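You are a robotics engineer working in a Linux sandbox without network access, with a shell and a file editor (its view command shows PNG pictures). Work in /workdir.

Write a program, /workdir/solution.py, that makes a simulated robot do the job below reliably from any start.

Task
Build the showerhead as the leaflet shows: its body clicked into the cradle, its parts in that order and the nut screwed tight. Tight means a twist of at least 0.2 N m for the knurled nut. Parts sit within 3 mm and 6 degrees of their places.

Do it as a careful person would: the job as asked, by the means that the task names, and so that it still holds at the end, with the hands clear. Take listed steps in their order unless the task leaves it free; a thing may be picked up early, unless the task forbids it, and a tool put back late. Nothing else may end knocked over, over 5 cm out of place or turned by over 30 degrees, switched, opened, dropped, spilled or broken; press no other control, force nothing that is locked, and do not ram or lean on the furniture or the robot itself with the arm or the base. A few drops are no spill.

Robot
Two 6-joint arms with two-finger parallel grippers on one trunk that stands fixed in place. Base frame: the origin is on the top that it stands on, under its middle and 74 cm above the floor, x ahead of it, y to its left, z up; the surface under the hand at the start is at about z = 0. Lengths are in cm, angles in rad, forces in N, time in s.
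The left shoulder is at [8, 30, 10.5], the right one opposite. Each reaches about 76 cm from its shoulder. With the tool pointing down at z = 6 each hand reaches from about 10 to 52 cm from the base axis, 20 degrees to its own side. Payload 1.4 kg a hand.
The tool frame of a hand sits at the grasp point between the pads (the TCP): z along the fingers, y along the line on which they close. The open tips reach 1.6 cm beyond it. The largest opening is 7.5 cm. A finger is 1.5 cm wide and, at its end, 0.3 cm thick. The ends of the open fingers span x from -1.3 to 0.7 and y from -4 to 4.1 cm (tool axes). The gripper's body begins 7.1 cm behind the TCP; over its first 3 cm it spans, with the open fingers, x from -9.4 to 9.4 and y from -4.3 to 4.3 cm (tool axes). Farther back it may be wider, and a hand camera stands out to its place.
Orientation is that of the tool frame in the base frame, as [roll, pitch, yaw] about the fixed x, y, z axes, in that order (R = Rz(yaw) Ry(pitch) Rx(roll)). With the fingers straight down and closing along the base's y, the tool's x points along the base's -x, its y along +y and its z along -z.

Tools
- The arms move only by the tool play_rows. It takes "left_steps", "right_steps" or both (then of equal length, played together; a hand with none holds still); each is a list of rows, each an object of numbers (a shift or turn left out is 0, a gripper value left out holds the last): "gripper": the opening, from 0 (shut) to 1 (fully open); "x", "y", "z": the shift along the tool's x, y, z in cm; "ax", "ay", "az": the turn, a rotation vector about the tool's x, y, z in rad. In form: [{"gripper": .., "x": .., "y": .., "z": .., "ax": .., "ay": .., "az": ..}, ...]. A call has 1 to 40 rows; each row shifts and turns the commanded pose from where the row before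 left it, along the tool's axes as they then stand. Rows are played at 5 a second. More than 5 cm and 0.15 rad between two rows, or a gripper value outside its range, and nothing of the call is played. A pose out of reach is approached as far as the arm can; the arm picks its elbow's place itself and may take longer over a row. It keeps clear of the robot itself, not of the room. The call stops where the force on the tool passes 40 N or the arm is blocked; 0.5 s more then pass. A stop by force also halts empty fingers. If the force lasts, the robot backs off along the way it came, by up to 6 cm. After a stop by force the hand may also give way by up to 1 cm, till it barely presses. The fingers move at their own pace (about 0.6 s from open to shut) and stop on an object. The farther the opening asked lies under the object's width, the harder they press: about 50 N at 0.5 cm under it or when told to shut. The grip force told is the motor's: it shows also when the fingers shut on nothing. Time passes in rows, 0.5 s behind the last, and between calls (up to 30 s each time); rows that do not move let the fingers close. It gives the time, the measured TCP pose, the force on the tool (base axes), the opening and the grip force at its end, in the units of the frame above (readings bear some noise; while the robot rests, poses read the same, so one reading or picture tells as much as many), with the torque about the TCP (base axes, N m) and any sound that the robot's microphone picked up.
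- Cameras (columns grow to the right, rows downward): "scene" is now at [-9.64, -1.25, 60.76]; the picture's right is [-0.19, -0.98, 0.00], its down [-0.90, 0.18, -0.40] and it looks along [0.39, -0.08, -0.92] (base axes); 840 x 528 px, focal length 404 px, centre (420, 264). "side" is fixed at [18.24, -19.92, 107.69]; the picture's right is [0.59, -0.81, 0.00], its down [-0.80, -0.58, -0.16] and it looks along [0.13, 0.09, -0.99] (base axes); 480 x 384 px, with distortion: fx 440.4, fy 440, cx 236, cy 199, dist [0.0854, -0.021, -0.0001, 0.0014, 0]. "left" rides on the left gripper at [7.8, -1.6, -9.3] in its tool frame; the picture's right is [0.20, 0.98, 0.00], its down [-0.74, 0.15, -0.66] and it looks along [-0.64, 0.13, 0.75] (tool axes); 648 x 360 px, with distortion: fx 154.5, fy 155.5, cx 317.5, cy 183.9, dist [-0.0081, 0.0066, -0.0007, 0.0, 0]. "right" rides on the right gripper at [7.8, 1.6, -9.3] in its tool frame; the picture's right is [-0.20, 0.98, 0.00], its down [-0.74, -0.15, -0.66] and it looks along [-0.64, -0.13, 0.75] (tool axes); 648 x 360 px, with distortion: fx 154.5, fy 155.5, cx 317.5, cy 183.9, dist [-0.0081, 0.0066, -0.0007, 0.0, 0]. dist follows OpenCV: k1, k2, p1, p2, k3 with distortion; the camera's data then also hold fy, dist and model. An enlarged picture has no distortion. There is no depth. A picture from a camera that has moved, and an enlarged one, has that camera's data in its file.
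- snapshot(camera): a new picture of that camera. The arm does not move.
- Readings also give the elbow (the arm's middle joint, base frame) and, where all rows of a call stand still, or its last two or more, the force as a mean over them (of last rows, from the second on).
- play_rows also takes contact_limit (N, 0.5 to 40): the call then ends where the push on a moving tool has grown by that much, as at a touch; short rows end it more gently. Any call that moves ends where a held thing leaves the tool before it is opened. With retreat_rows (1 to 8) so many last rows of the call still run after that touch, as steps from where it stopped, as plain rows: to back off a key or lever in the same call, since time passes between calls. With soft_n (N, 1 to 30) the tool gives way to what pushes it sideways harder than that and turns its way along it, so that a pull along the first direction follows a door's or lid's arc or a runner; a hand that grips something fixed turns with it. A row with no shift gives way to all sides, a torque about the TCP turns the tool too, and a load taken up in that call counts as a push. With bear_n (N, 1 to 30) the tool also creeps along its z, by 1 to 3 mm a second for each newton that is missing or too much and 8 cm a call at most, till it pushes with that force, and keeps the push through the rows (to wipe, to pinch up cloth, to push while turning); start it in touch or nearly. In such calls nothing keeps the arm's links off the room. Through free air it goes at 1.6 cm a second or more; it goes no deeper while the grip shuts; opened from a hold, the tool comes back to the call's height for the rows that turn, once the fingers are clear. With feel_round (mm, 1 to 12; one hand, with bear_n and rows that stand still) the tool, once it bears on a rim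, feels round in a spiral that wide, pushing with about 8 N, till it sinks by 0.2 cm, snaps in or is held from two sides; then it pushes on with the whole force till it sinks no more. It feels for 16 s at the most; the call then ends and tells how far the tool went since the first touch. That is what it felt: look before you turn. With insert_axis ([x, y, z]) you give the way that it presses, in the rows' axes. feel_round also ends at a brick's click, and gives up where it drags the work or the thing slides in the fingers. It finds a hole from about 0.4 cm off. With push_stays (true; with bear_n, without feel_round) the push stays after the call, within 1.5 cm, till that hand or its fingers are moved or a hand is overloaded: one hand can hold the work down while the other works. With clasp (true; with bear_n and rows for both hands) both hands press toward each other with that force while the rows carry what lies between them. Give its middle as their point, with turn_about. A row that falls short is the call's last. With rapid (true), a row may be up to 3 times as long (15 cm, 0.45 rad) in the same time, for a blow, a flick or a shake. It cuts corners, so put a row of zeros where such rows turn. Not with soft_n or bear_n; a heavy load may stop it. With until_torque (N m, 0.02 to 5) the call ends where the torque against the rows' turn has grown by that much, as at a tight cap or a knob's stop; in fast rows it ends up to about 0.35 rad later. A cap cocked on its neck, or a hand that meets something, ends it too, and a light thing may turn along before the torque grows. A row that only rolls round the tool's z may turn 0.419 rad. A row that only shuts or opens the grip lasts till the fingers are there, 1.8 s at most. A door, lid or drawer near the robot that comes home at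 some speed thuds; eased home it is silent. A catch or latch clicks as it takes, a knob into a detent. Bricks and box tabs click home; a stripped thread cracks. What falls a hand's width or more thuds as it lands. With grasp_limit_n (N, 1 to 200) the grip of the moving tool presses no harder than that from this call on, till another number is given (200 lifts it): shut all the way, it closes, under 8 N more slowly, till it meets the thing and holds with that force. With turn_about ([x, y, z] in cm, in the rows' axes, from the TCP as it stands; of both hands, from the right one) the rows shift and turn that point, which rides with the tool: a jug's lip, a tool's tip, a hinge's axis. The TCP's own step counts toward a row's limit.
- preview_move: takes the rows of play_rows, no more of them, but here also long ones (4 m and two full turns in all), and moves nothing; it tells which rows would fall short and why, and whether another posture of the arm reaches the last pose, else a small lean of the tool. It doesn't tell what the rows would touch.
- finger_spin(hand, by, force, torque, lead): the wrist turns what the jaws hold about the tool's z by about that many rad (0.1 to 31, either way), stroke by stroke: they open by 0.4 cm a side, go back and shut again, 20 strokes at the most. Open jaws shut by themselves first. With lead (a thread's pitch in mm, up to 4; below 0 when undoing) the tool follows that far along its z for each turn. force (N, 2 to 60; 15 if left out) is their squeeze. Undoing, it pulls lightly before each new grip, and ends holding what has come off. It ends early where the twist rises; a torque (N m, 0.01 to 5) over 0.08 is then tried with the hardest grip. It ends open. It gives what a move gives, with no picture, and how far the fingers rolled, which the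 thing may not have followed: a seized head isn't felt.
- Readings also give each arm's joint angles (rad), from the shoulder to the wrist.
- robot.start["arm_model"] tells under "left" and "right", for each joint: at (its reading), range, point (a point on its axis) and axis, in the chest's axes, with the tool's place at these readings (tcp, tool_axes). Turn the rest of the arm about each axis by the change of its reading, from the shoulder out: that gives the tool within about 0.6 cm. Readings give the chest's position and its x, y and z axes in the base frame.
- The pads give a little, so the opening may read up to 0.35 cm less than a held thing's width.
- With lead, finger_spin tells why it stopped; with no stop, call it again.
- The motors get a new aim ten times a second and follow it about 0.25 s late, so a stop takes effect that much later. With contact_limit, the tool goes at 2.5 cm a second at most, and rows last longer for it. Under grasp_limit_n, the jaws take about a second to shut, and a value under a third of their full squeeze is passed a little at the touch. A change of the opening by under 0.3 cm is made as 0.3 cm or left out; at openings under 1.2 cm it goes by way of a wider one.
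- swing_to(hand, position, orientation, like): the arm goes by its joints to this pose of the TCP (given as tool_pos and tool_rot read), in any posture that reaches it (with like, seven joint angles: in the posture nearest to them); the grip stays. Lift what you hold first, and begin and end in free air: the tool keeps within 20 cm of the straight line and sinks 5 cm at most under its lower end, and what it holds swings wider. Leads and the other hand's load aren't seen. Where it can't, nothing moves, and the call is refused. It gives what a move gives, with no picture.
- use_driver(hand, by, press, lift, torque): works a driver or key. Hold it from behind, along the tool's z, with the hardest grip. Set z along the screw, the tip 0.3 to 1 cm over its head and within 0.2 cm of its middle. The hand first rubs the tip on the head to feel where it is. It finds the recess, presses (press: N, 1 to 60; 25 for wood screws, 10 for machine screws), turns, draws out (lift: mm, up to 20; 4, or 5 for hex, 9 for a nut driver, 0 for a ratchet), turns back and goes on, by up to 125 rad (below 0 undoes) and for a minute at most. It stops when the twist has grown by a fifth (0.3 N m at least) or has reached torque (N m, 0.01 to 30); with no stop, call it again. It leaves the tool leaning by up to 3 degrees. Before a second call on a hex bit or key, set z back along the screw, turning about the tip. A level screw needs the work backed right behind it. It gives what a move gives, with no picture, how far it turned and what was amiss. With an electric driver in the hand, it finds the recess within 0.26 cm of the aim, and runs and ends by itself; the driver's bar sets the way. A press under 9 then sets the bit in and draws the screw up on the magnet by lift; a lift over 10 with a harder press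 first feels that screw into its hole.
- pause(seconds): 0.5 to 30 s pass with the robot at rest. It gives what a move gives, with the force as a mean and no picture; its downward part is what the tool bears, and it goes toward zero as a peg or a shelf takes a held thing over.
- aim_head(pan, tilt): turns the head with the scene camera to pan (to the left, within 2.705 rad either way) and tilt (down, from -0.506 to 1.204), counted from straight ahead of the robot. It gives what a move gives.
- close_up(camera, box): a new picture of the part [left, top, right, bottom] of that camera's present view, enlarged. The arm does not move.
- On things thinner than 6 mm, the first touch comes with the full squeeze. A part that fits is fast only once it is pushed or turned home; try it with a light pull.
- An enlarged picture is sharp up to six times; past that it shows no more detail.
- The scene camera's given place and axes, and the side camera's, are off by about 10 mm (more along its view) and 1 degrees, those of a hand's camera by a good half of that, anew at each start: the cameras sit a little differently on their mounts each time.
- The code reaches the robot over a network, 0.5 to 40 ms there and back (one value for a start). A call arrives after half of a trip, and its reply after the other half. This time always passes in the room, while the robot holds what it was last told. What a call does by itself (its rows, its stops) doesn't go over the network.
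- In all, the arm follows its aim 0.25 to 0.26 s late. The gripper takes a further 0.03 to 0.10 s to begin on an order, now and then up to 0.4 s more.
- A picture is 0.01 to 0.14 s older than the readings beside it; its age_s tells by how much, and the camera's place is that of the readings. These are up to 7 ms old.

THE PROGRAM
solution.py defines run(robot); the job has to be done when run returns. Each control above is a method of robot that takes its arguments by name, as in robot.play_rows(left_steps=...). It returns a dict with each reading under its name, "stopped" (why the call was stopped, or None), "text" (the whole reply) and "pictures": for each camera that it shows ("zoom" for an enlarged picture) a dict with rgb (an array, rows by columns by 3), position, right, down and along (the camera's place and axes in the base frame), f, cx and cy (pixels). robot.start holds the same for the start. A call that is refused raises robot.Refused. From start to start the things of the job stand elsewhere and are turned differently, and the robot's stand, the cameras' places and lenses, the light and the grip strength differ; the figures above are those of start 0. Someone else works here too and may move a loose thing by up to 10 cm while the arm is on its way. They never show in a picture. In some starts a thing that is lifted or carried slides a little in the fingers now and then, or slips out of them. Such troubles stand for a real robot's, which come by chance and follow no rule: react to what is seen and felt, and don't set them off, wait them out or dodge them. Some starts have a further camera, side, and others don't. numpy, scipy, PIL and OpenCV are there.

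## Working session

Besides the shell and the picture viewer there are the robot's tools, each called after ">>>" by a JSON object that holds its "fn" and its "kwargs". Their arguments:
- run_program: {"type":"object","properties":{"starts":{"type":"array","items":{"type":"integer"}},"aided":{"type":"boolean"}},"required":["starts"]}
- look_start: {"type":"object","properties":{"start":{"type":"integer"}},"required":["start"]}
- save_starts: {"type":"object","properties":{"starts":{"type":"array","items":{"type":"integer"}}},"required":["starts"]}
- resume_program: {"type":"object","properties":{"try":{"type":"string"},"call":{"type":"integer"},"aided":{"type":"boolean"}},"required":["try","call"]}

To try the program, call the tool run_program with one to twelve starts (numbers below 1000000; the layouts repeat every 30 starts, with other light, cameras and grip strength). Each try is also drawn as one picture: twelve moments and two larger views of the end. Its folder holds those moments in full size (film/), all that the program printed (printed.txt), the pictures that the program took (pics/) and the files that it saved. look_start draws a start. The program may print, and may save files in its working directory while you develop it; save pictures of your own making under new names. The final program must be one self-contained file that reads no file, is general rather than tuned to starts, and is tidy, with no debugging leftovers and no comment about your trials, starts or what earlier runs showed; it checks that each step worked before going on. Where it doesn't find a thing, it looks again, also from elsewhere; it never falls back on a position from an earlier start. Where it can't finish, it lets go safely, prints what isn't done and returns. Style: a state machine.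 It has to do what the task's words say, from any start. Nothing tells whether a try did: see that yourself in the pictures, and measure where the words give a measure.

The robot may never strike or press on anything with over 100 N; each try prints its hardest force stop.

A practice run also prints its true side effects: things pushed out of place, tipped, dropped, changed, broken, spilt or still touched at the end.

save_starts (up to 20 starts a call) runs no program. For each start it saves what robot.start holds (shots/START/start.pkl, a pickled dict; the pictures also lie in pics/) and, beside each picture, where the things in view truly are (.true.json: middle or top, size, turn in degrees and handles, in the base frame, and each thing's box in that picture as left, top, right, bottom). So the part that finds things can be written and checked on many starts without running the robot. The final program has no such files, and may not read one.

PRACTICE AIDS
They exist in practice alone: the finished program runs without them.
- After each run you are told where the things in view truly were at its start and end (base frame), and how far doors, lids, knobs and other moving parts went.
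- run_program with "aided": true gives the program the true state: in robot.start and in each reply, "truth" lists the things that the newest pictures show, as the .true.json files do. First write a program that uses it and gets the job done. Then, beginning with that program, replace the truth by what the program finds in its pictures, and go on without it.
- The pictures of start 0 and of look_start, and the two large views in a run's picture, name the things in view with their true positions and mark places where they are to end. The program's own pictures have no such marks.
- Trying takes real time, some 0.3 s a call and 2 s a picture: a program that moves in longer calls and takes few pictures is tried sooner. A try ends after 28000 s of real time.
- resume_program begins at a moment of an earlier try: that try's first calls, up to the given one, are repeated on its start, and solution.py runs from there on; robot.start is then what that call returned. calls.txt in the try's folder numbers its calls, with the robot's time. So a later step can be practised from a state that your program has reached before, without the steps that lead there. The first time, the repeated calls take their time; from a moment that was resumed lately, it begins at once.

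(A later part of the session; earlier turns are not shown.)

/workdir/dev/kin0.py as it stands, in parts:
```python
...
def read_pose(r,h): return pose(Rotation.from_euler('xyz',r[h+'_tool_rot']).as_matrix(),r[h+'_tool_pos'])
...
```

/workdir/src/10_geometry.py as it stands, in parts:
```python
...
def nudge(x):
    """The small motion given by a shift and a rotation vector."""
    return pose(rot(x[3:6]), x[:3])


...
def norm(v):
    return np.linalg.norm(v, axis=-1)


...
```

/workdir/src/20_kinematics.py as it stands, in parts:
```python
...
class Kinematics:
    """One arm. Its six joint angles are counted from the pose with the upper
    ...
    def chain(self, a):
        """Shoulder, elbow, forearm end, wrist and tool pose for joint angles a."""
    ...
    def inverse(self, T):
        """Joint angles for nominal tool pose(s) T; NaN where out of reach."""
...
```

```bash
cd /workdir; cat dev/kin0.py dev/vis0.py dev/dl.py dev/geo.py dev/mont.py
```

```text
import numpy as np, pickle, time
from scipy.spatial.transform import Rotation
PI=np.pi
def rot(v): return Rotation.from_rotvec(np.asarray(v,float)).as_matrix()
def rotvec(R): return Rotation.from_matrix(R).as_rotvec()
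def rx(a):
    c,s=np.cos(a),np.sin(a); return np.array([[1,0,0],[0,c,-s],[0,s,c]])
def ry(a):
    c,s=np.cos(a),np.sin(a); return np.array([[c,0,s],[0,1,0],[-s,0,c]])
def rz(a):
    c,s=np.cos(a),np.sin(a); return np.array([[c,-s,0],[s,c,0],[0,0,1]])
def pose(R,p):
    T=np.eye(4);T[:3,:3]=R;T[:3,3]=p;return T
def inv(T):
    return pose(T[:3,:3].T,-T[:3,:3].T@T[:3,3])
DOWN=np.diag([-1.,1,-1])
SIDE={'left':1,'right':-1}
LO=np.array([-2.58,-1.535,0.035-PI/2,-1.535-PI/2,-1.535,-2.059]);HI=np.array([2.58,2.059,3.054-PI/2,1.535-PI/2,1.535,2.059])
def from_reading(hand,q):
    s=SIDE[hand]; return np.array([-s*q[0],q[1],q[3]-PI/2,q[4]-PI/2,s*(q[5]-PI/2),s*q[6]])
def to_reading(hand,a):
    s=SIDE[hand]; return [float(x) for x in (-s*a[0],a[1],0,a[2]+PI/2,a[3]+PI/2,s*a[4]+PI/2,s*a[5])]
def fk(hand,a):
    R=rz(a[0]); p=np.array([6,30*SIDE[hand],10.5])+R@[2,0,0]
    R=R@ry(a[1]); p=p+R@[0,0,26.41]
    R=R@ry(a[2]); p=p+R@[24.5,0,6.0]
    R=R@ry(a[3]); p=p+R@[0,0,-7.4]
    R=R@rx(a[4])@rz(a[5])@DOWN
    return pose(R,p+R@[4.4,0,16.625])
def ik(hand,T):
    R=T[:3,:3]; w=T[:3,3]-R@[4.4,0,16.625]-[6,30*SIDE[hand],10.5]
    a1=np.arctan2(w[1],w[0]); M=rz(-a1)@R@DOWN
    a5=np.arcsin(np.clip(-M[1,2],-1,1)); ph=np.arctan2(M[0,2],M[2,2]); a6=np.arctan2(M[1,0],M[1,1])
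    r=np.hypot(w[0],w[1])-2+7.4*np.sin(ph); z=w[2]+7.4*np.cos(ph)
    l1,l2=26.41,np.hypot(24.5,6); c=(r*r+z*z-l1*l1-l2*l2)/(2*l1*l2)
    if abs(c)>1: return None
    b=np.arccos(c); a2=np.arctan2(r,z)-np.arctan2(l2*np.sin(b),l1+l2*c); a3=b-np.arctan2(24.5,6)
    return np.array([a1,a2,a3,ph-a2-a3,a5,a6])
def ok(a,m=0.): return a is not None and np.all(a>LO+m) and np.all(a<HI-m)
def read_pose(r,h): return pose(Rotation.from_euler('xyz',r[h+'_tool_rot']).as_matrix(),r[h+'_tool_pos'])
def tool(p,yaw=0.,tilt=0.): return pose(rz(yaw)@ry(-tilt)@DOWN,p)
def rows_between(A,B,step=2.0,ang=0.1,n=None):
    d=B[:3,3]-A[:3,3]; w=rotvec(A[:3,:3].T@B[:3,:3])
    n=n or max(1,int(np.ceil(max(np.linalg.norm(d)/step,np.linalg.norm(w)/ang))))
    out=[]
    for i in range(n):
        R=A[:3,:3]@rot(w*i/n); s=R.T@d/n
        out.append(dict(zip(('x','y','z','ax','ay','az'),map(float,[*s,*(w/n)]))))
    return out
class Rec:
    def __init__(s,robot): s.r=robot; s.log=[('start',{},{k:v for k,v in robot.start.items() if k!='pictures'})]; s.start=robot.start; s.Refused=robot.Refused
    def __getattr__(s,n):
        def f(**k):
            t=time.time(); r=getattr(s.r,n)(**k)
            e={a:b for a,b in r.items() if a!='pictures'}; e['cams']={c:{a:b for a,b in p.items() if a!='rgb'} for c,p in r['pictures'].items()}; e['wall']=time.time()-t
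            s.log.append((n,k,e)); return r
        return f
    def save(s): pickle.dump(s.log,open('log.pkl','wb'))
def project(p,P):
    d=np.asarray(P,float)-p['position']; z=d@p['along']
    return np.stack([p['cx']+p['f']*(d@p['right'])/z, p['cy']+p.get('fy',p['f'])*(d@p['down'])/z],-1)
def mount(h):
    s=SIDE[h]; r=np.array([.2025*s,.9793,0]); a=np.array([-.643,.133*s,.7543]); a/=np.linalg.norm(a); r-=a*(a@r); r/=np.linalg.norm(r)
    return pose(np.stack([r,np.cross(a,r),a],1),[7.75,-1.6*s,-9.4])
class Mover:
    def __init__(s,robot,h): s.r=robot; s.h=h; s.C=read_pose(robot.start,h); s.last=robot.start
    def joint(s,a,hold=2,**k):
        a0=ik(s.h,s.C); n=max(1,int(np.ceil(max(np.abs(a-a0).max()/0.07,np.linalg.norm(fk(s.h,a)[:3,3]-s.C[:3,3])/2.5))))
        rows=[]
        for i in range(1,n+1):
            T=fk(s.h,a0+(a-a0)*i/n); rows+=rows_between(s.C,T,4,.14); s.C=T
        rows+=[{}]*hold
        for i in range(0,len(rows),40): s.last=s.r.play_rows(**{s.h+'_steps':rows[i:i+40]},**k)
        if s.last['stopped']: print('STOP',s.last['stopped'])
        return s.last
    def line(s,T,step=2.,hold=2,**k):
        rows=rows_between(s.C,T,step)+[{}]*hold; s.C=T
        for i in range(0,len(rows),40): s.last=s.r.play_rows(**{s.h+'_steps':rows[i:i+40]},**k)
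        if s.last['stopped']: print('STOP',s.last['stopped'])
        return s.last
    def grip(s,g,**k):
        s.last=s.r.play_rows(**{s.h+'_steps':[{'gripper':g},{},{}]},**k); return s.last
    def zoom(s,P,m=10):
        M=read_pose(s.last,s.h)@mount(s.h); d=(np.asarray(P,float)-M[:3,3])@M[:3,:3]; u=317.5+154.5*d[:,:2]/d[:,2:]+[0,-133.6]
        b=[max(0,u[:,0].min()-m),max(0,u[:,1].min()-m),min(648,u[:,0].max()+m),min(360,u[:,1].max()+m)]
        return s.r.close_up(camera=s.h,box=[int(x) for x in b])
from dl import *
from scipy.optimize import least_squares
class View:
    def __init__(s,p):
        s.p=p; s.img=cv2.GaussianBlur(p['rgb'].astype(np.float32),(0,0),0.8); s.f=p['f']; s.c=np.array([p['cx'],p['cy']])-.5; s.T=campose(p); s.h,s.w=s.img.shape[:2]
    def px(s,P): return s.c+s.f*P[...,:2]/np.maximum(P[...,2:],.5)
    def sample(s,uv): 
        uv=uv.astype(np.float32); return cv2.remap(s.img,uv[...,0],uv[...,1],cv2.INTER_LINEAR,borderMode=cv2.BORDER_REPLICATE)
def tf(T,P): return np.asarray(P,float)@T[:3,:3].T+T[:3,3]
def dT(x): return pose(rot(x[3:6]),x[:3])
def unit(v): return v/np.maximum(np.linalg.norm(v,axis=-1,keepdims=True),1e-9)
def warm(c): return (c[...,0]-c[...,1])/(c.sum(-1)+30)
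def normals(v,T,P,t,out):
    u=v.px(tf(T,P)); d=unit(v.px(tf(T,P+.01*t))-u); n=np.stack([-d[:,1],d[:,0]],1)
    n*=np.sign(((v.px(tf(T,P+.01*out))-u)*n).sum(1))[:,None]; return u,n
def search(v,u,n,rng,score,gap=3.):
    """best edge along each normal; score(inside,outside,gradient)->strength"""
    st=.5; k=int(rng/st); g=int(gap/st); s=np.arange(-k-g-1,k+g+2)*st
    C=v.sample(u[:,None]+s[None,:,None]*n[:,None]); m=2*k+3
    G=(C[:,g+1:g+1+m]-C[:,g-1:g-1+m])
    S=score(C[:,:m],C[:,2*g:2*g+m],G); mag,okk=S
    peak=(mag[:,1:-1]>=mag[:,:-2])&(mag[:,1:-1]>mag[:,2:])&okk[:,1:-1]
    sc=np.where(peak,mag[:,1:-1],0)*np.exp(-.5*(np.arange(-k,k+1)/max(k,1))**2)
    j=sc.argmax(1); i=np.arange(len(u)); a,b,c=mag[i,j],mag[i,j+1],mag[i,j+2]
    off=(j-k+np.clip(.5*(a-c)/np.minimum(a-2*b+c,-1e-6),-.5,.5))*st
    q=u+off[:,None]*n
    good=(sc[i,j]>0)&(q[:,0]>2)&(q[:,1]>2)&(q[:,0]<v.w-3)&(q[:,1]<v.h-3)
    return q,good
def wood_edge(i,o,G):
    d=-(G[...,0]-G[...,1]); return d,(d>3)&(warm(i)>.035)&(warm(o)<-.02)
def box_sil(eye,lo,hi,rho,n=40):
    """silhouette of a box with rounded edges: list of (axis,signs,t)"""
    out=[]
    for ax in range(2):
        b=1-ax
        for sb in(-1,1):
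            side=eye[b]>hi[b] if sb>0 else eye[b]<lo[b]
            for t in np.linspace(.03,.97,n if ax==0 else n//2): out.append((ax,sb,0 if side else 1,t))
    return np.array(out)
def box_pts(S,eye,lo,hi,rho,rho_b):
    N=len(S); P=np.zeros((N,3)); t=np.zeros((N,3)); o=np.zeros((N,3)); ax=S[:,0].astype(int); i=np.arange(N)
    r=np.where(S[:,2]>0,rho,rho_b)
    P[i,ax]=lo[ax]+S[:,3]*(hi-lo)[ax]; P[i,1-ax]=np.where(S[:,1]>0,hi[1-ax]-r,lo[1-ax]+r); P[:,2]=np.where(S[:,2]>0,hi[2]-r,lo[2]+r)
    t[i,ax]=1; o[i,1-ax]=S[:,1]; o[:,2]=S[:,2]*2-1
    m=unit(np.cross(P-eye,t)); m*=np.sign((m*o).sum(1))[:,None]
    return P+r[:,None]*m,t,m
def draw(v,pts,out,scale=2):
    im=cv2.resize(v.p['rgb'][:,:,::-1],None,fx=scale,fy=scale,interpolation=cv2.INTER_CUBIC)
    for u,col in pts:
        for a in u:
            if np.abs(a).max()<5000: cv2.circle(im,tuple(int(round(x)) for x in ((a+.5)*scale-.5)*8),10,col,-1,cv2.LINE_AA,3)
    cv2.imwrite(out,im)
"""dev helpers: load a run's log with its pictures"""
import sys,json,glob,os,pickle,numpy as np,cv2
sys.path.insert(0,'/workdir/dev')
from kin0 import *
np.set_printoptions(precision=3,suppress=True,linewidth=200)
def pic(f):
    p={k:(np.array(v,float) if isinstance(v,list) else v) for k,v in json.load(open(f[:-4]+'.json')).items()}
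    p['rgb']=cv2.imread(f)[:,:,::-1].copy(); p['file']=f; return p
def zooms(run):
    L=pickle.load(open(run+'/log.pkl','rb')); last=L[0][2]; out=[]
    files=sorted(glob.glob(run+'/pics/*zoom.png')); i=0
    for n,k,r in L[1:]:
        if 'left_tool_pos' in r: last=r
        if n=='close_up':
            p=pic(files[i]); i+=1; p['cam']=k['camera']; p['read']=last; p['box']=k['box']; p['truth']=r.get('truth'); out.append(p)
    return out
def campose(p): 
    R=np.stack([p['right'],p['down'],p['along']],1); U,_,V=np.linalg.svd(R); return pose(U@V,p['position'])
def back(p,uv,z):
    uv=np.asarray(uv,float); d=((uv[...,0:1]-p['cx'])/p['f'])*p['right']+((uv[...,1:2]-p['cy'])/p['f'])*p['down']+p['along']
    return p['position']+d*((z-p['position'][2])/d[...,2:3])
"""true camera poses for start 1, from the tour"""
import vis0, dl, pickle, numpy as np, cv2
from vis0 import View, search, normals, draw, least_squares
for f in ('00_head','10_geometry','20_kinematics'): exec(open(f'/workdir/src/{f}.py').read())
start=pickle.load(open('/workdir/shots/1/start.pkl','rb')); K={h:Kinematics(h,start) for h in ('left','right')}
def slacks(run):
    L=pickle.load(open(run+'/log.pkl','rb')); out={}
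    for h,k in K.items():
        s=np.zeros(6); a0=k.inverse(k.read_pose(L[0][2]))
        for n,_,r in L[1:]:
            if 'left_tool_pos' not in r: continue
            a=k.inverse(k.read_pose(r)); s=np.clip(s-(a-a0)/.003,-1,1); a0=a; out[h,r['clock']]=(a,s)
    return out
G,V=pickle.load(open('/workdir/tmp/cal3.pkl','rb')); S=slacks('/workdir/runs/007_start1')
for h,k in K.items():
    D=[(S[h,p['read']['clock']],T) for p,T,r,cov in V if r=='runs/007_start1' and p['cam']==h and np.sqrt(np.trace(cov[3:,3:]))<.02]
    A=np.array([d[0][0] for d in D]); SL=np.array([d[0][1] for d in D]); TT=np.array([d[1] for d in D])
    raw=lambda x:unnudge(inv(k.true_pose(A,SL,x))@inv(TT)@inv(k.mount(x)))
    r=least_squares(lambda x:np.r_[(raw(x)/[.03,.03,.03,.001,.001,.001]).ravel(),(x-k.PRIOR)/k.SPREAD],k.PRIOR,x_scale=k.SPREAD); k.errors=r.x
    if __name__=='__main__': print(h,raw(r.x).std(0),(r.x-k.PRIOR)/k.SPREAD)
def views(run):
    S=slacks(run); out=[]
    for p in dl.zooms(run):
        v=View(p)
        if p['cam'] in K: k=K[p['cam']]; v.T=k.true_pose(*S[p['cam'],p['read']['clock']])@k.mount()
        out.append(v)
    return out
import sys,glob
from PIL import Image, ImageDraw
def mont(files,out,cols=3,w=None):
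    ims=[Image.open(f).convert('RGB') for f in files]
    W=w or max(i.width for i in ims); H=max(int(i.height*W/i.width) for i in ims)
    im=Image.new('RGB',(W*cols,H*((len(ims)+cols-1)//cols)))
    for k,(i,f) in enumerate(zip(ims,files)):
        i=i.resize((W,int(i.height*W/i.width)),Image.LANCZOS); ImageDraw.Draw(i).text((3,3),'/'.join(f.split('/')[-3::2]) if f.count('/')>1 else f,fill=(255,0,255)); im.paste(i,((k%cols)*W,(k//cols)*H))
    im.save(out)
if __name__=='__main__':
    mont(sys.argv[4:],sys.argv[1],int(sys.argv[2]),int(sys.argv[3]) or None)
```

View /workdir/shots/1/pics/000_scene.png

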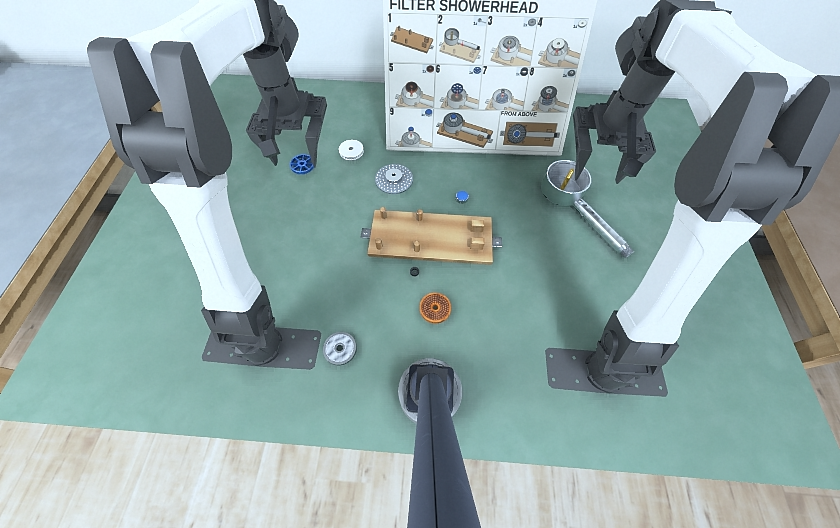

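View /workdir/tmp/parts.png

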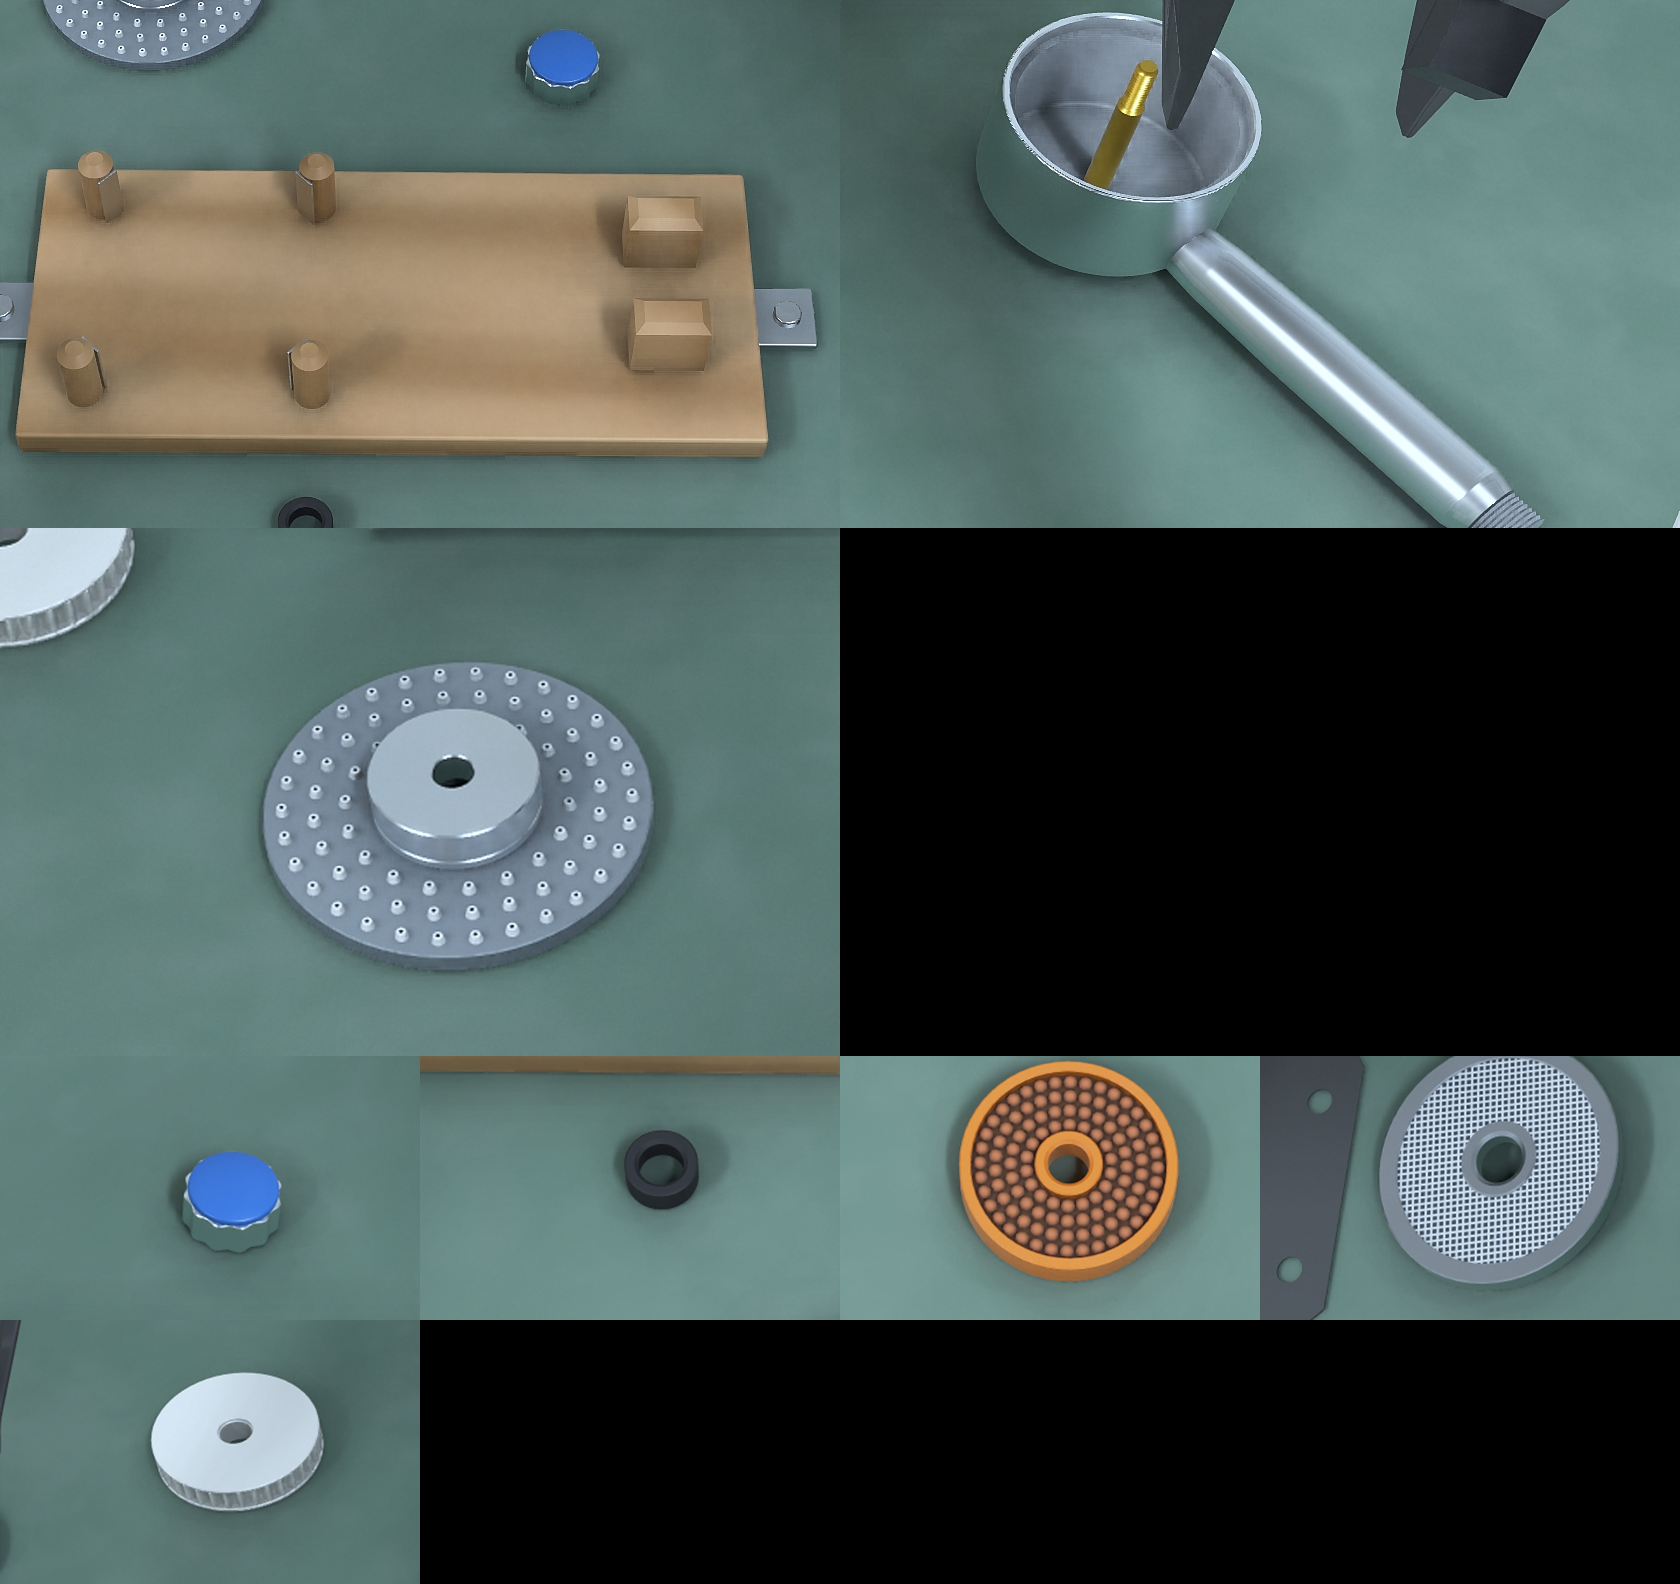

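```bash
cd /workdir; cat dev/e4.py; cat dev/cal3.py; python -c "
import json
for t in json.load(open('shots/1/pics/000_scene.true.json')): print(t)
"; ls shots/1/pics; ls runs/009_start1 runs/009_start1/film
```

```text
def run(robot):
    robot=Rec(robot); rng=np.random.default_rng(3)
    M={h:Mover(robot,h) for h in SIDE}
    def ball(c,r,z): return np.array([[c[0]+r*np.cos(t),c[1]+r*np.sin(t),k] for t in np.arange(8)*PI/4 for k in (0,z)])
    def visit(m,T,zmin):
        a=ik(m.h,T)
        if not ok(a,.05): return False
        a0=ik(m.h,m.C)
        low=min(fk(m.h,a0+(a-a0)*t)[2,3] for t in np.linspace(0,1,12))
        if low<zmin: return False
        m.joint(a,3); return True
    m=M['right']; home=ik('right',m.C); cup=np.array([45.63,-26.94]); hd=np.array([np.cos(np.radians(-145)),np.sin(np.radians(-145))]); n=0
    while n<14:
        T=tool([rng.uniform(28,52),rng.uniform(-48,-14),rng.uniform(10.5,17)],rng.uniform(-2.6,2.6),rng.uniform(-.2,.7))
        K=T@mount('right'); B=np.r_[ball(cup,5,7),ball(cup+hd*19,1.5,3)]; d=(B-K[:3,3])@K[:3,:3]; u=d[:,:2]/d[:,2:]
        if d[:,2].min()<3 or np.abs(u[:,0]).max()>1.9 or u[:,1].min()<-1.1 or u[:16,1].max()>.12 or d[:16,2].mean()>24: continue
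        if not visit(m,T,10.3): continue
        n+=1; m.zoom(B,20); m.zoom(B[:16],12); robot.close_up(camera='right',box=[0,0,648,360])
    m.joint(home)
    m=M['left']; home=ik('left',m.C)
    for c,r in (((48.8,32.8),2.9),((46.2,10.9),4.4),((41.8,-4.7),1.5),((22.6,4.3),1.),((15.3,-.2),2.9),((6.5,16.2),2.9),((54.2,22.1),2.9)):
        az=np.arctan2(c[1]-30,c[0]-6); dist=np.hypot(c[1]-30,c[0]-6); tilt=max(0,(dist-38)*.035)
        for back,z,tl in ((0,9,0),(0,4.5,0),(-2,4.5,.3)):
            if not visit(m,tool([c[0]-back*np.cos(az),c[1]-back*np.sin(az),z],az,tilt+tl),min(z,m.C[2,3])-1): print('skip',c,z); continue
            m.zoom(ball(c,r,1.5),14)
        T=m.C.copy(); T[2,3]=10; m.line(T)
    m.joint(home)
    robot.save()
from vis0 import *
g,obs=pickle.load(open('tmp/cal1.pkl','rb'))
def green(c): return (c[...,1]-.6*c[...,0]-.4*c[...,2])/(c.sum(-1)+30)
def sil_edge(i,o,G):
    d=np.linalg.norm(G,axis=-1); return d,(d>8)&(green(o)>.035)&(green(i)<.02)
TRUE={'cart':(15.3,-.2),'filt':(54.2,22.1),'rot':(48.8,32.8),'seal':(22.6,4.3),'plate':(46.2,10.9),'nut':(41.8,-4.7)}
G=dict(bx=31.2,by=7.35,byaw=np.radians(-90.2),x0=-5.85,x1=18.75,bw=5.4,bh=1.2,rho=.15,rhob=.15,cc=0.)
PR=dict(x0=1e-3)
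for k,(r,h) in dict(cart=(2.9,1.),filt=(2.9,1.),rot=(2.8,.8),seal=(.9,.8),plate=(4.35,.4)).items():
    G.update({k+'x':TRUE[k][0],k+'y':TRUE[k][1],k+'r':r,k+'h':h,k+'b':0.}); PR.update({k+'x':.03,k+'y':.03,k+'b':.02})
names=list(G); g0=np.array([G[k] for k in names]); pri=np.array([PR.get(k,.5) for k in names])
def model(G,T,S=None):
    W=pose(rz(G['byaw']),[G['bx'],G['by'],0]); eye=inv(T)[:3,3]; e=tf(inv(W),eye)
    lo,hi=np.array([G['x0'],-G['bw'],0]),np.array([G['x1'],G['bw'],G['bh']])
    if S is None:
        S={'b':box_sil(e,lo,hi,0)}
        for k in ('cart','filt','rot','seal','plate'):
            a0=np.arctan2(eye[1]-G[k+'y'],eye[0]-G[k+'x']); a=np.linspace(-1.25,1.25,16); S[k]=np.r_[np.c_[a0+a,0*a],np.c_[a0+PI+a,1+0*a]]
    P,t,o=box_pts(S['b'],e,lo,hi,G['rho'],G['rhob']); out=[(tf(W,P),t@W[:3,:3].T,o@W[:3,:3].T)]
    for k in list(S)[1:]:
        a=S[k][:,0]; o=np.c_[np.cos(a),np.sin(a),0*a]; P=o*G[k+'r']+[G[k+'x'],G[k+'y'],0]; P[:,2]=np.where(S[k][:,1]>0,G[k+'h'],G[k+'b']); out.append((P,np.c_[-o[:,1],o[:,0],0*a],o))
    return S,[np.concatenate(x) for x in zip(*out)]
W0=pose(rz(G['byaw']),[G['bx'],G['by'],0])
V=[[View(p),T@inv(W0),run] for p,T,e,n,run in obs if n>40]
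gv=g0.copy()
for it,rng in enumerate((10,8,5,4,3,2,2,2)):
    G=dict(zip(names,gv)); A=np.diag(1/pri**2)*.01; b=-(gv-g0)/pri**2*.01; keep=[]; allr=[]
    for e in V:
        v,T,_=e[:3]; v.c=np.array([v.p['cx'],v.p['cy']])-.5+G['cc']; S,(P,t,o)=model(G,T); u,n=normals(v,T,P,t,o); nb=len(S['b'])
        q1,k1=search(v,u[:nb],n[:nb],rng,wood_edge); q2,k2=search(v,u[nb:],n[nb:],rng,sil_edge); q=np.r_[q1,q2]; good=np.r_[k1,k2]&(tf(T,P)[:,2]>3)
        def f(gg,x):
            G2=dict(zip(names,gg)); P=model(G2,T,S)[1][0] if gg is not gv else P0
            return ((v.px(tf(dT(x)@T,P))+G2['cc']-G['cc']-q)*n).sum(1)[good]
        P0=P; z=np.zeros(6); r=f(gv,z); Jx=np.stack([(f(gv,np.eye(6)[k]*1e-5)-r)/1e-5 for k in range(6)],1); Jg=np.stack([(f(gv+np.eye(len(gv))[k]*1e-5,z)-r)/1e-5 for k in range(len(gv))],1)
        w=np.ones(len(r))
        for _ in range(6):
            x=np.linalg.lstsq(Jx*w[:,None],-r*w,rcond=None)[0]; w=1/np.sqrt(1+((r+Jx@x)/max(.25,rng/8))**2)
        Jxw,Jgw,rw=Jx*w[:,None],Jg*w[:,None],r*w; Pi=np.linalg.pinv(Jxw); Jr=Jgw-Jxw@(Pi@Jgw); rr=rw-Jxw@(Pi@rw)
        A+=Jr.T@Jr*.1; b-=Jr.T@rr*.1; keep.append((Pi@rw,Pi@Jgw)); allr.append(r+Jx@x); e[3:]=[np.linalg.inv(Jxw.T@Jxw),u[good],q[good]]
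    d=np.linalg.solve(A,b); gv=gv+d
    for e,(a,B) in zip(V,keep): e[1]=dT(-a-B@d)@e[1]
    print(it,np.median(np.abs(np.concatenate(allr))))
sd=np.sqrt(np.diag(np.linalg.inv(A)))*.1
print(' '.join(f'{k}={x:.3f}({s:.3f})' for k,x,s in zip(names,gv,sd)))
pickle.dump((dict(zip(names,gv)),[(e[0].p,e[1],e[2],e[3]) for e in V]),open('tmp/cal3.pkl','wb'))
draw(V[1][0],[(V[1][4],(0,0,255))],'tmp/a.png')
time_s
things
000_left.json
000_left.png
000_left.true.json
000_right.json
000_right.png
000_right.true.json
000_scene.json
000_scene.png
000_scene.true.json
000_side.json
000_side.png
000_side.true.json
runs/009_start1:
calls.txt
film
film.png
log.pkl
pics
printed.txt
solution.py

runs/009_start1/film:
00_0s.png
01_13s.png
02_19s.png
03_34s.png
04_49s.png
05_56s.png
06_69s.png
07_75s.png
08_86s.png
09_98s.png
10_103s.png
11_112s.png
```

```bash
cd /workdir; cat > dev/lag.py <<'E'
import pickle,numpy as np,sys
sys.path.insert(0,'dev')
import kin0
for f in ('00_head','10_geometry','20_kinematics'): exec(open(f'/workdir/src/{f}.py').read())
np.set_printoptions(precision=3,suppress=True,linewidth=200)
start=pickle.load(open('shots/1/start.pkl','rb'))
print({k:v for k,v in start.items() if k not in('pictures','arm_model','text')})
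print({k:v for k,v in start['pictures']['left'].items() if k!='rgb'})
for run in ('007_start1','007_start31','009_start1'):
  L=pickle.load(open(f'runs/{run}/log.pkl','rb'))
  for h in('left','right'):
    k=Kinematics(h,start); C=k.read_pose(L[0][2]); a0=k.inverse(C); D=[]
    for n,kw,r in L[1:]:
        if n!='play_rows' or h+'_steps' not in kw: continue
        for row in kw[h+'_steps']: C=C@nudge([row.get(x,0) for x in('x','y','z','ax','ay','az')])
        a=k.inverse(k.read_pose(r)); D.append((a,k.inverse(C)-a,a-a0)); a0=a
    A,Lg,M=map(np.array,zip(*D)); s,e,en,w,T=k.chain(A); rr=lambda p:norm((p-k.origin)[:,:2])*np.sign(((p-k.origin)[:,:2]*np.c_[np.cos(A[:,0]),np.sin(A[:,0])]).sum(1))
    re,rw=rr(e),rr(w); print(run,h,len(A))
    for j in range(6):
        m=abs(M[:,j])>.05; sg=np.sign(M[m,j]); ft={1:(rw+.5*re)[m]/50,2:(rw-re)[m]/25}.get(j)
        X=np.c_[sg,np.ones(m.sum())] if ft is None else np.c_[sg,np.ones(m.sum()),sg*ft,ft]
        c=np.linalg.lstsq(X,Lg[m,j]*1e3,rcond=None)[0]; print('  J',j+1,m.sum(),c,(X@c-Lg[m,j]*1e3).std().round(1))
E
python dev/lag.py; python - <<'E'
import pickle
L=pickle.load(open('/workdir/runs/009_start1/log.pkl','rb'))
print(L[1][2]['text']); print(L[0][2]['truth'])
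E
python -c "
import sys; sys.path.insert(0,'/workdir/dev')
from geo import *
for h,k in K.items(): print(h,np.round(k.errors,5).tolist())
print(G)"
```

```text
{'stopped': None, 'clock': 0.0, 'left_tool_pos': [39.8, 29.38, 11.34], 'left_tool_rot': [-3.13, -0.007, -3.138], 'left_force': [-0.3, -0.4, -0.1], 'left_wrist_torque': [-0.01, 0.0, 0.02], 'left_gripper_width': 7.49, 'left_grip_force': 0.1, 'left_joint angles': [0.01, 0.438, 0.0, 1.337, 1.375, 1.559, 0.014], 'left_elbow': [19.21, 29.89, 34.42], 'right_tool_pos': [39.76, -29.37, 12.19], 'right_tool_rot': [3.126, -0.019, 3.136], 'right_force': [0.1, 0.4, -0.1], 'right_wrist_torque': [0.01, 0.0, 0.0], 'right_gripper_width': 7.49, 'right_grip_force': 0.2, 'right_joint angles': [0.009, 0.449, 0.0, 1.288, 1.422, 1.555, 0.014], 'right_elbow': [19.49, -29.89, 34.29], 'chest position': [-0.0, -0.01, 10.49], 'chest axes': [[1.0, 0.0, 0.0], [0.0, 1.0, 0.0], [0.0, 0.0, 1.0]], 'head pan, tilt': [0.068, 1.068]}
{'position': array([32.1 , 27.84, 20.82]), 'right': array([-0.206,  0.979, -0.012]), 'down': array([0.743, 0.164, 0.649]), 'along': array([ 0.637,  0.125, -0.761]), 'f': 154.5, 'cx': 317.5, 'cy': 183.9, 'fy': 155.5, 'dist': array([-0.008,  0.007, -0.001,  0.   ,  0.   ]), 'model': 'radial', 'age_s': 0.105}
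007_start1 left 37
  J 1 28 [6.503 0.049] 3.0
  J 2 17 [ 0.459 -3.973 20.593  1.233] 2.6
  J 3 19 [ 36.538  -3.222 -20.929   0.815] 3.1
  J 4 18 [15.422  1.15 ] 3.9
  J 5 18 [13.76   1.248] 2.8
  J 6 21 [12.308  0.16 ] 2.9
007_start1 right 37
  J 1 23 [ 5.733 -1.558] 2.2
  J 2 20 [ 5.442 -0.194 17.367 -1.23 ] 3.5
  J 3 22 [ 24.418 -20.391  -5.228  16.362] 3.9
  J 4 15 [15.424 -2.495] 3.8
  J 5 18 [18.689  2.034] 3.4
  J 6 21 [12.679  1.022] 3.0
007_start31 left 37
  J 1 28 [6.852 2.115] 3.6
  J 2 17 [ 5.868 -5.572 11.271  7.154] 2.5
  J 3 18 [ 23.58  -24.3    -6.993  18.161] 3.7
  J 4 18 [15.37   2.723] 4.2
  J 5 18 [14.012 -1.542] 2.9
  J 6 23 [12.898 -1.685] 4.0
007_start31 right 37
  J 1 23 [ 5.978 -0.505] 3.0
  J 2 20 [-3.374  2.398 32.029 -5.01 ] 3.8
  J 3 21 [ 42.738 -22.453 -21.716  19.471] 6.1
  J 4 16 [15.707 -3.479] 4.4
  J 5 20 [18.08   1.517] 3.8
  J 6 21 [13.132  0.774] 4.2
009_start1 left 29
  J 1 8 [46.045 43.159] 39.1
  J 2 15 [ 115.585  119.561  -99.494 -133.728] 30.5
  J 3 28 [-669.252  295.16   609.497 -211.402] 104.4
  J 4 27 [ 14.075 -47.142] 88.9
  J 5 1 [-149.168 -149.168] 0.0
  J 6 2 [-101.403   12.703] 0.0
009_start1 right 15
  J 1 12 [ 5.658 -1.531] 2.5
  J 2 12 [-0.052  3.11  25.729 -7.886] 2.3
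  J 3 13 [ 11.883 -16.352   5.979  13.377] 2.2
  J 4 12 [13.894 -0.53 ] 2.4
  J 5 11 [15.963 -1.554] 2.7
  J 6 13 [10.305  0.596] 2.7
clock: 6.8
left_tool_pos: [39.81, 29.35, 11.34]
left_tool_rot: [-3.128, -0.007, -3.138]
left_force: [-0.2, -0.3, -0.3]
left_mean force: [-0.22, 0.13, 0.04]
left_wrist_torque: [0.0, -0.01, 0.0]
left_gripper_width: 7.49
left_grip_force: 0.1
left_joint angles: [0.01, 0.438, 0.0, 1.337, 1.374, 1.557, 0.014]
left_elbow: [19.19, 29.79, 34.4]
right_tool_pos: [37.45, -23.84, 10.75]
right_tool_rot: [-3.115, 0.251, 1.431]
right_force: [6.8, 1.1, 1.2]
right_mean force: [7.27, 0.51, 2.47]
right_wrist_torque: [0.07, 0.09, 0.07]
right_gripper_width: 7.49
right_grip_force: 0.0
right_joint angles: [0.185, 0.229, 0.0, 1.618, 1.403, 1.801, 1.913]
right_elbow: [13.92, -28.5, 36.2]
right joints allow a turn about the tool's z of: [0.0, -4.189]
chest position: [-0.0, -0.01, 10.49]
chest axes: [[1.0, 0.0, 0.0], [0.0, 1.0, 0.0], [0.0, 0.0, 1.0]]
head pan, tilt: [0.068, 1.068]
[{'name': 'mesh strainer', 'centre': [6.5, 16.2, 0.4], 'size': [5.8, 5.8, 0.8], 'yaw': -173.0, 'tilt': 0, 'foot_top_z': [0.0, 0.8]}, {'name': 'pleated filter', 'centre': [54.2, 22.1, 0.5], 'size': [5.8, 5.8, 1.0], 'yaw': -55.0, 'tilt': 0, 'foot_top_z': [0.0, 1.0]}, {'name': 'bead cartridge', 'centre': [15.3, -0.2, 0.5], 'size': [5.8, 5.8, 1.0], 'yaw': -121.0, 'tilt': 0, 'foot_top_z': [0.0, 1.0]}, {'name': 'spray rotor', 'centre': [48.8, 32.8, 0.4], 'size': [5.6, 5.6, 0.8], 'yaw': 5.0, 'tilt': 0, 'foot_top_z': [0.0, 0.8]}, {'name': 'spindle seal', 'centre': [22.6, 4.3, 0.4], 'size': [1.8, 1.8, 0.8], 'yaw': 35.0, 'tilt': 0, 'foot_top_z': [0.0, 0.8]}, {'name': 'spray plate', 'centre': [46.2, 10.9, 0.8], 'size': [8.7, 8.7, 1.6], 'yaw': -170.0, 'tilt': 0, 'foot_top_z': [0.0, 1.6]}, {'name': 'showerhead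 body', 'centre': [39.4, -31.3, 3.5], 'size': [24.6, 9.4, 7.0], 'yaw': -145.0, 'tilt': 0, 'foot_top_z': [0.0, 7.0]}, {'name': 'knurled nut', 'centre': [41.8, -4.7, 0.7], 'size': [2.8, 2.8, 1.4], 'yaw': 174.0, 'tilt': 0, 'foot_top_z': [0.0, 1.5]}, {'name': 'showerhead leaflet', 'centre': [65.5, -6.9, 13.3], 'size': [42.0, 19.3, 26.5], 'yaw': -88.0, 'tilt': 0, 'foot_top_z': [0.0, 26.5]}]
left [-0.43008, 0.08559, -0.0713, 0.00231, -0.02432, -0.0, -0.00028, 0.01906, -0.00315, -0.01191, -0.00078, 0.00289, 0.2714, -0.25944, -0.45486, -0.00111, -0.00015, -0.00188, 0.00283, 0.00032, 0.00066, 0.00081, 0.00178, 0.00055, 0.00644, 0.01393]
right [-1.00248, -0.17923, -0.24015, -0.00108, -0.01278, 0.0, 0.00112, 0.00935, -0.01211, -0.02722, 0.00194, -0.01167, 0.36465, 0.18652, 0.56612, -0.01235, 0.00034, -0.00031, 0.00289, 0.00034, 0.00049, 0.00058, 0.00144, 0.00115, 0.00296, 0.01169]
{'bx': np.float64(30.980416194079535), 'by': np.float64(8.168116116581992), 'byaw': np.float64(-1.570653476602952), 'x0': np.float64(-5.850005116625741), 'x1': np.float64(19.210901974821354), 'bw': np.float64(5.533227604329333), 'bh': np.float64(1.2114654769520776), 'rho': np.float64(0.16083536502931006), 'rhob': np.float64(0.20801224021460088), 'cc': np.float64(-0.08334514569342708), 'cartx': np.float64(15.264959049674397), 'carty': np.float64(-0.18576837205704724), 'cartr': np.float64(2.8908840660122226), 'carth': np.float64(1.0030563926595035), 'cartb': np.float64(0.023282895995762075), 'filtx': np.float64(54.19786105597781), 'filty': np.float64(22.110389401852437), 'filtr': np.float64(2.8864712894033118), 'filth': np.float64(1.0330725004184858), 'filtb': np.float64(0.010063248977464313), 'rotx': np.float64(48.800132662390595), 'roty': np.float64(32.76593830256102), 'rotr': np.float64(2.706117619349191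), 'roth': np.float64(0.7105333029047873), 'rotb': np.float64(0.007794457484873329), 'sealx': np.float64(22.62386582192834), 'sealy': np.float64(4.270211622615171), 'sealr': np.float64(0.8994850181787039), 'sealh': np.float64(0.744519414454238), 'sealb': np.float64(0.05881019841563885), 'platex': np.float64(46.214037416620684), 'platey': np.float64(10.936281252136858), 'plater': np.float64(4.262209039296082), 'plateh': np.float64(0.550061901699931), 'plateb': np.float64(-0.05817564098962637)}
```

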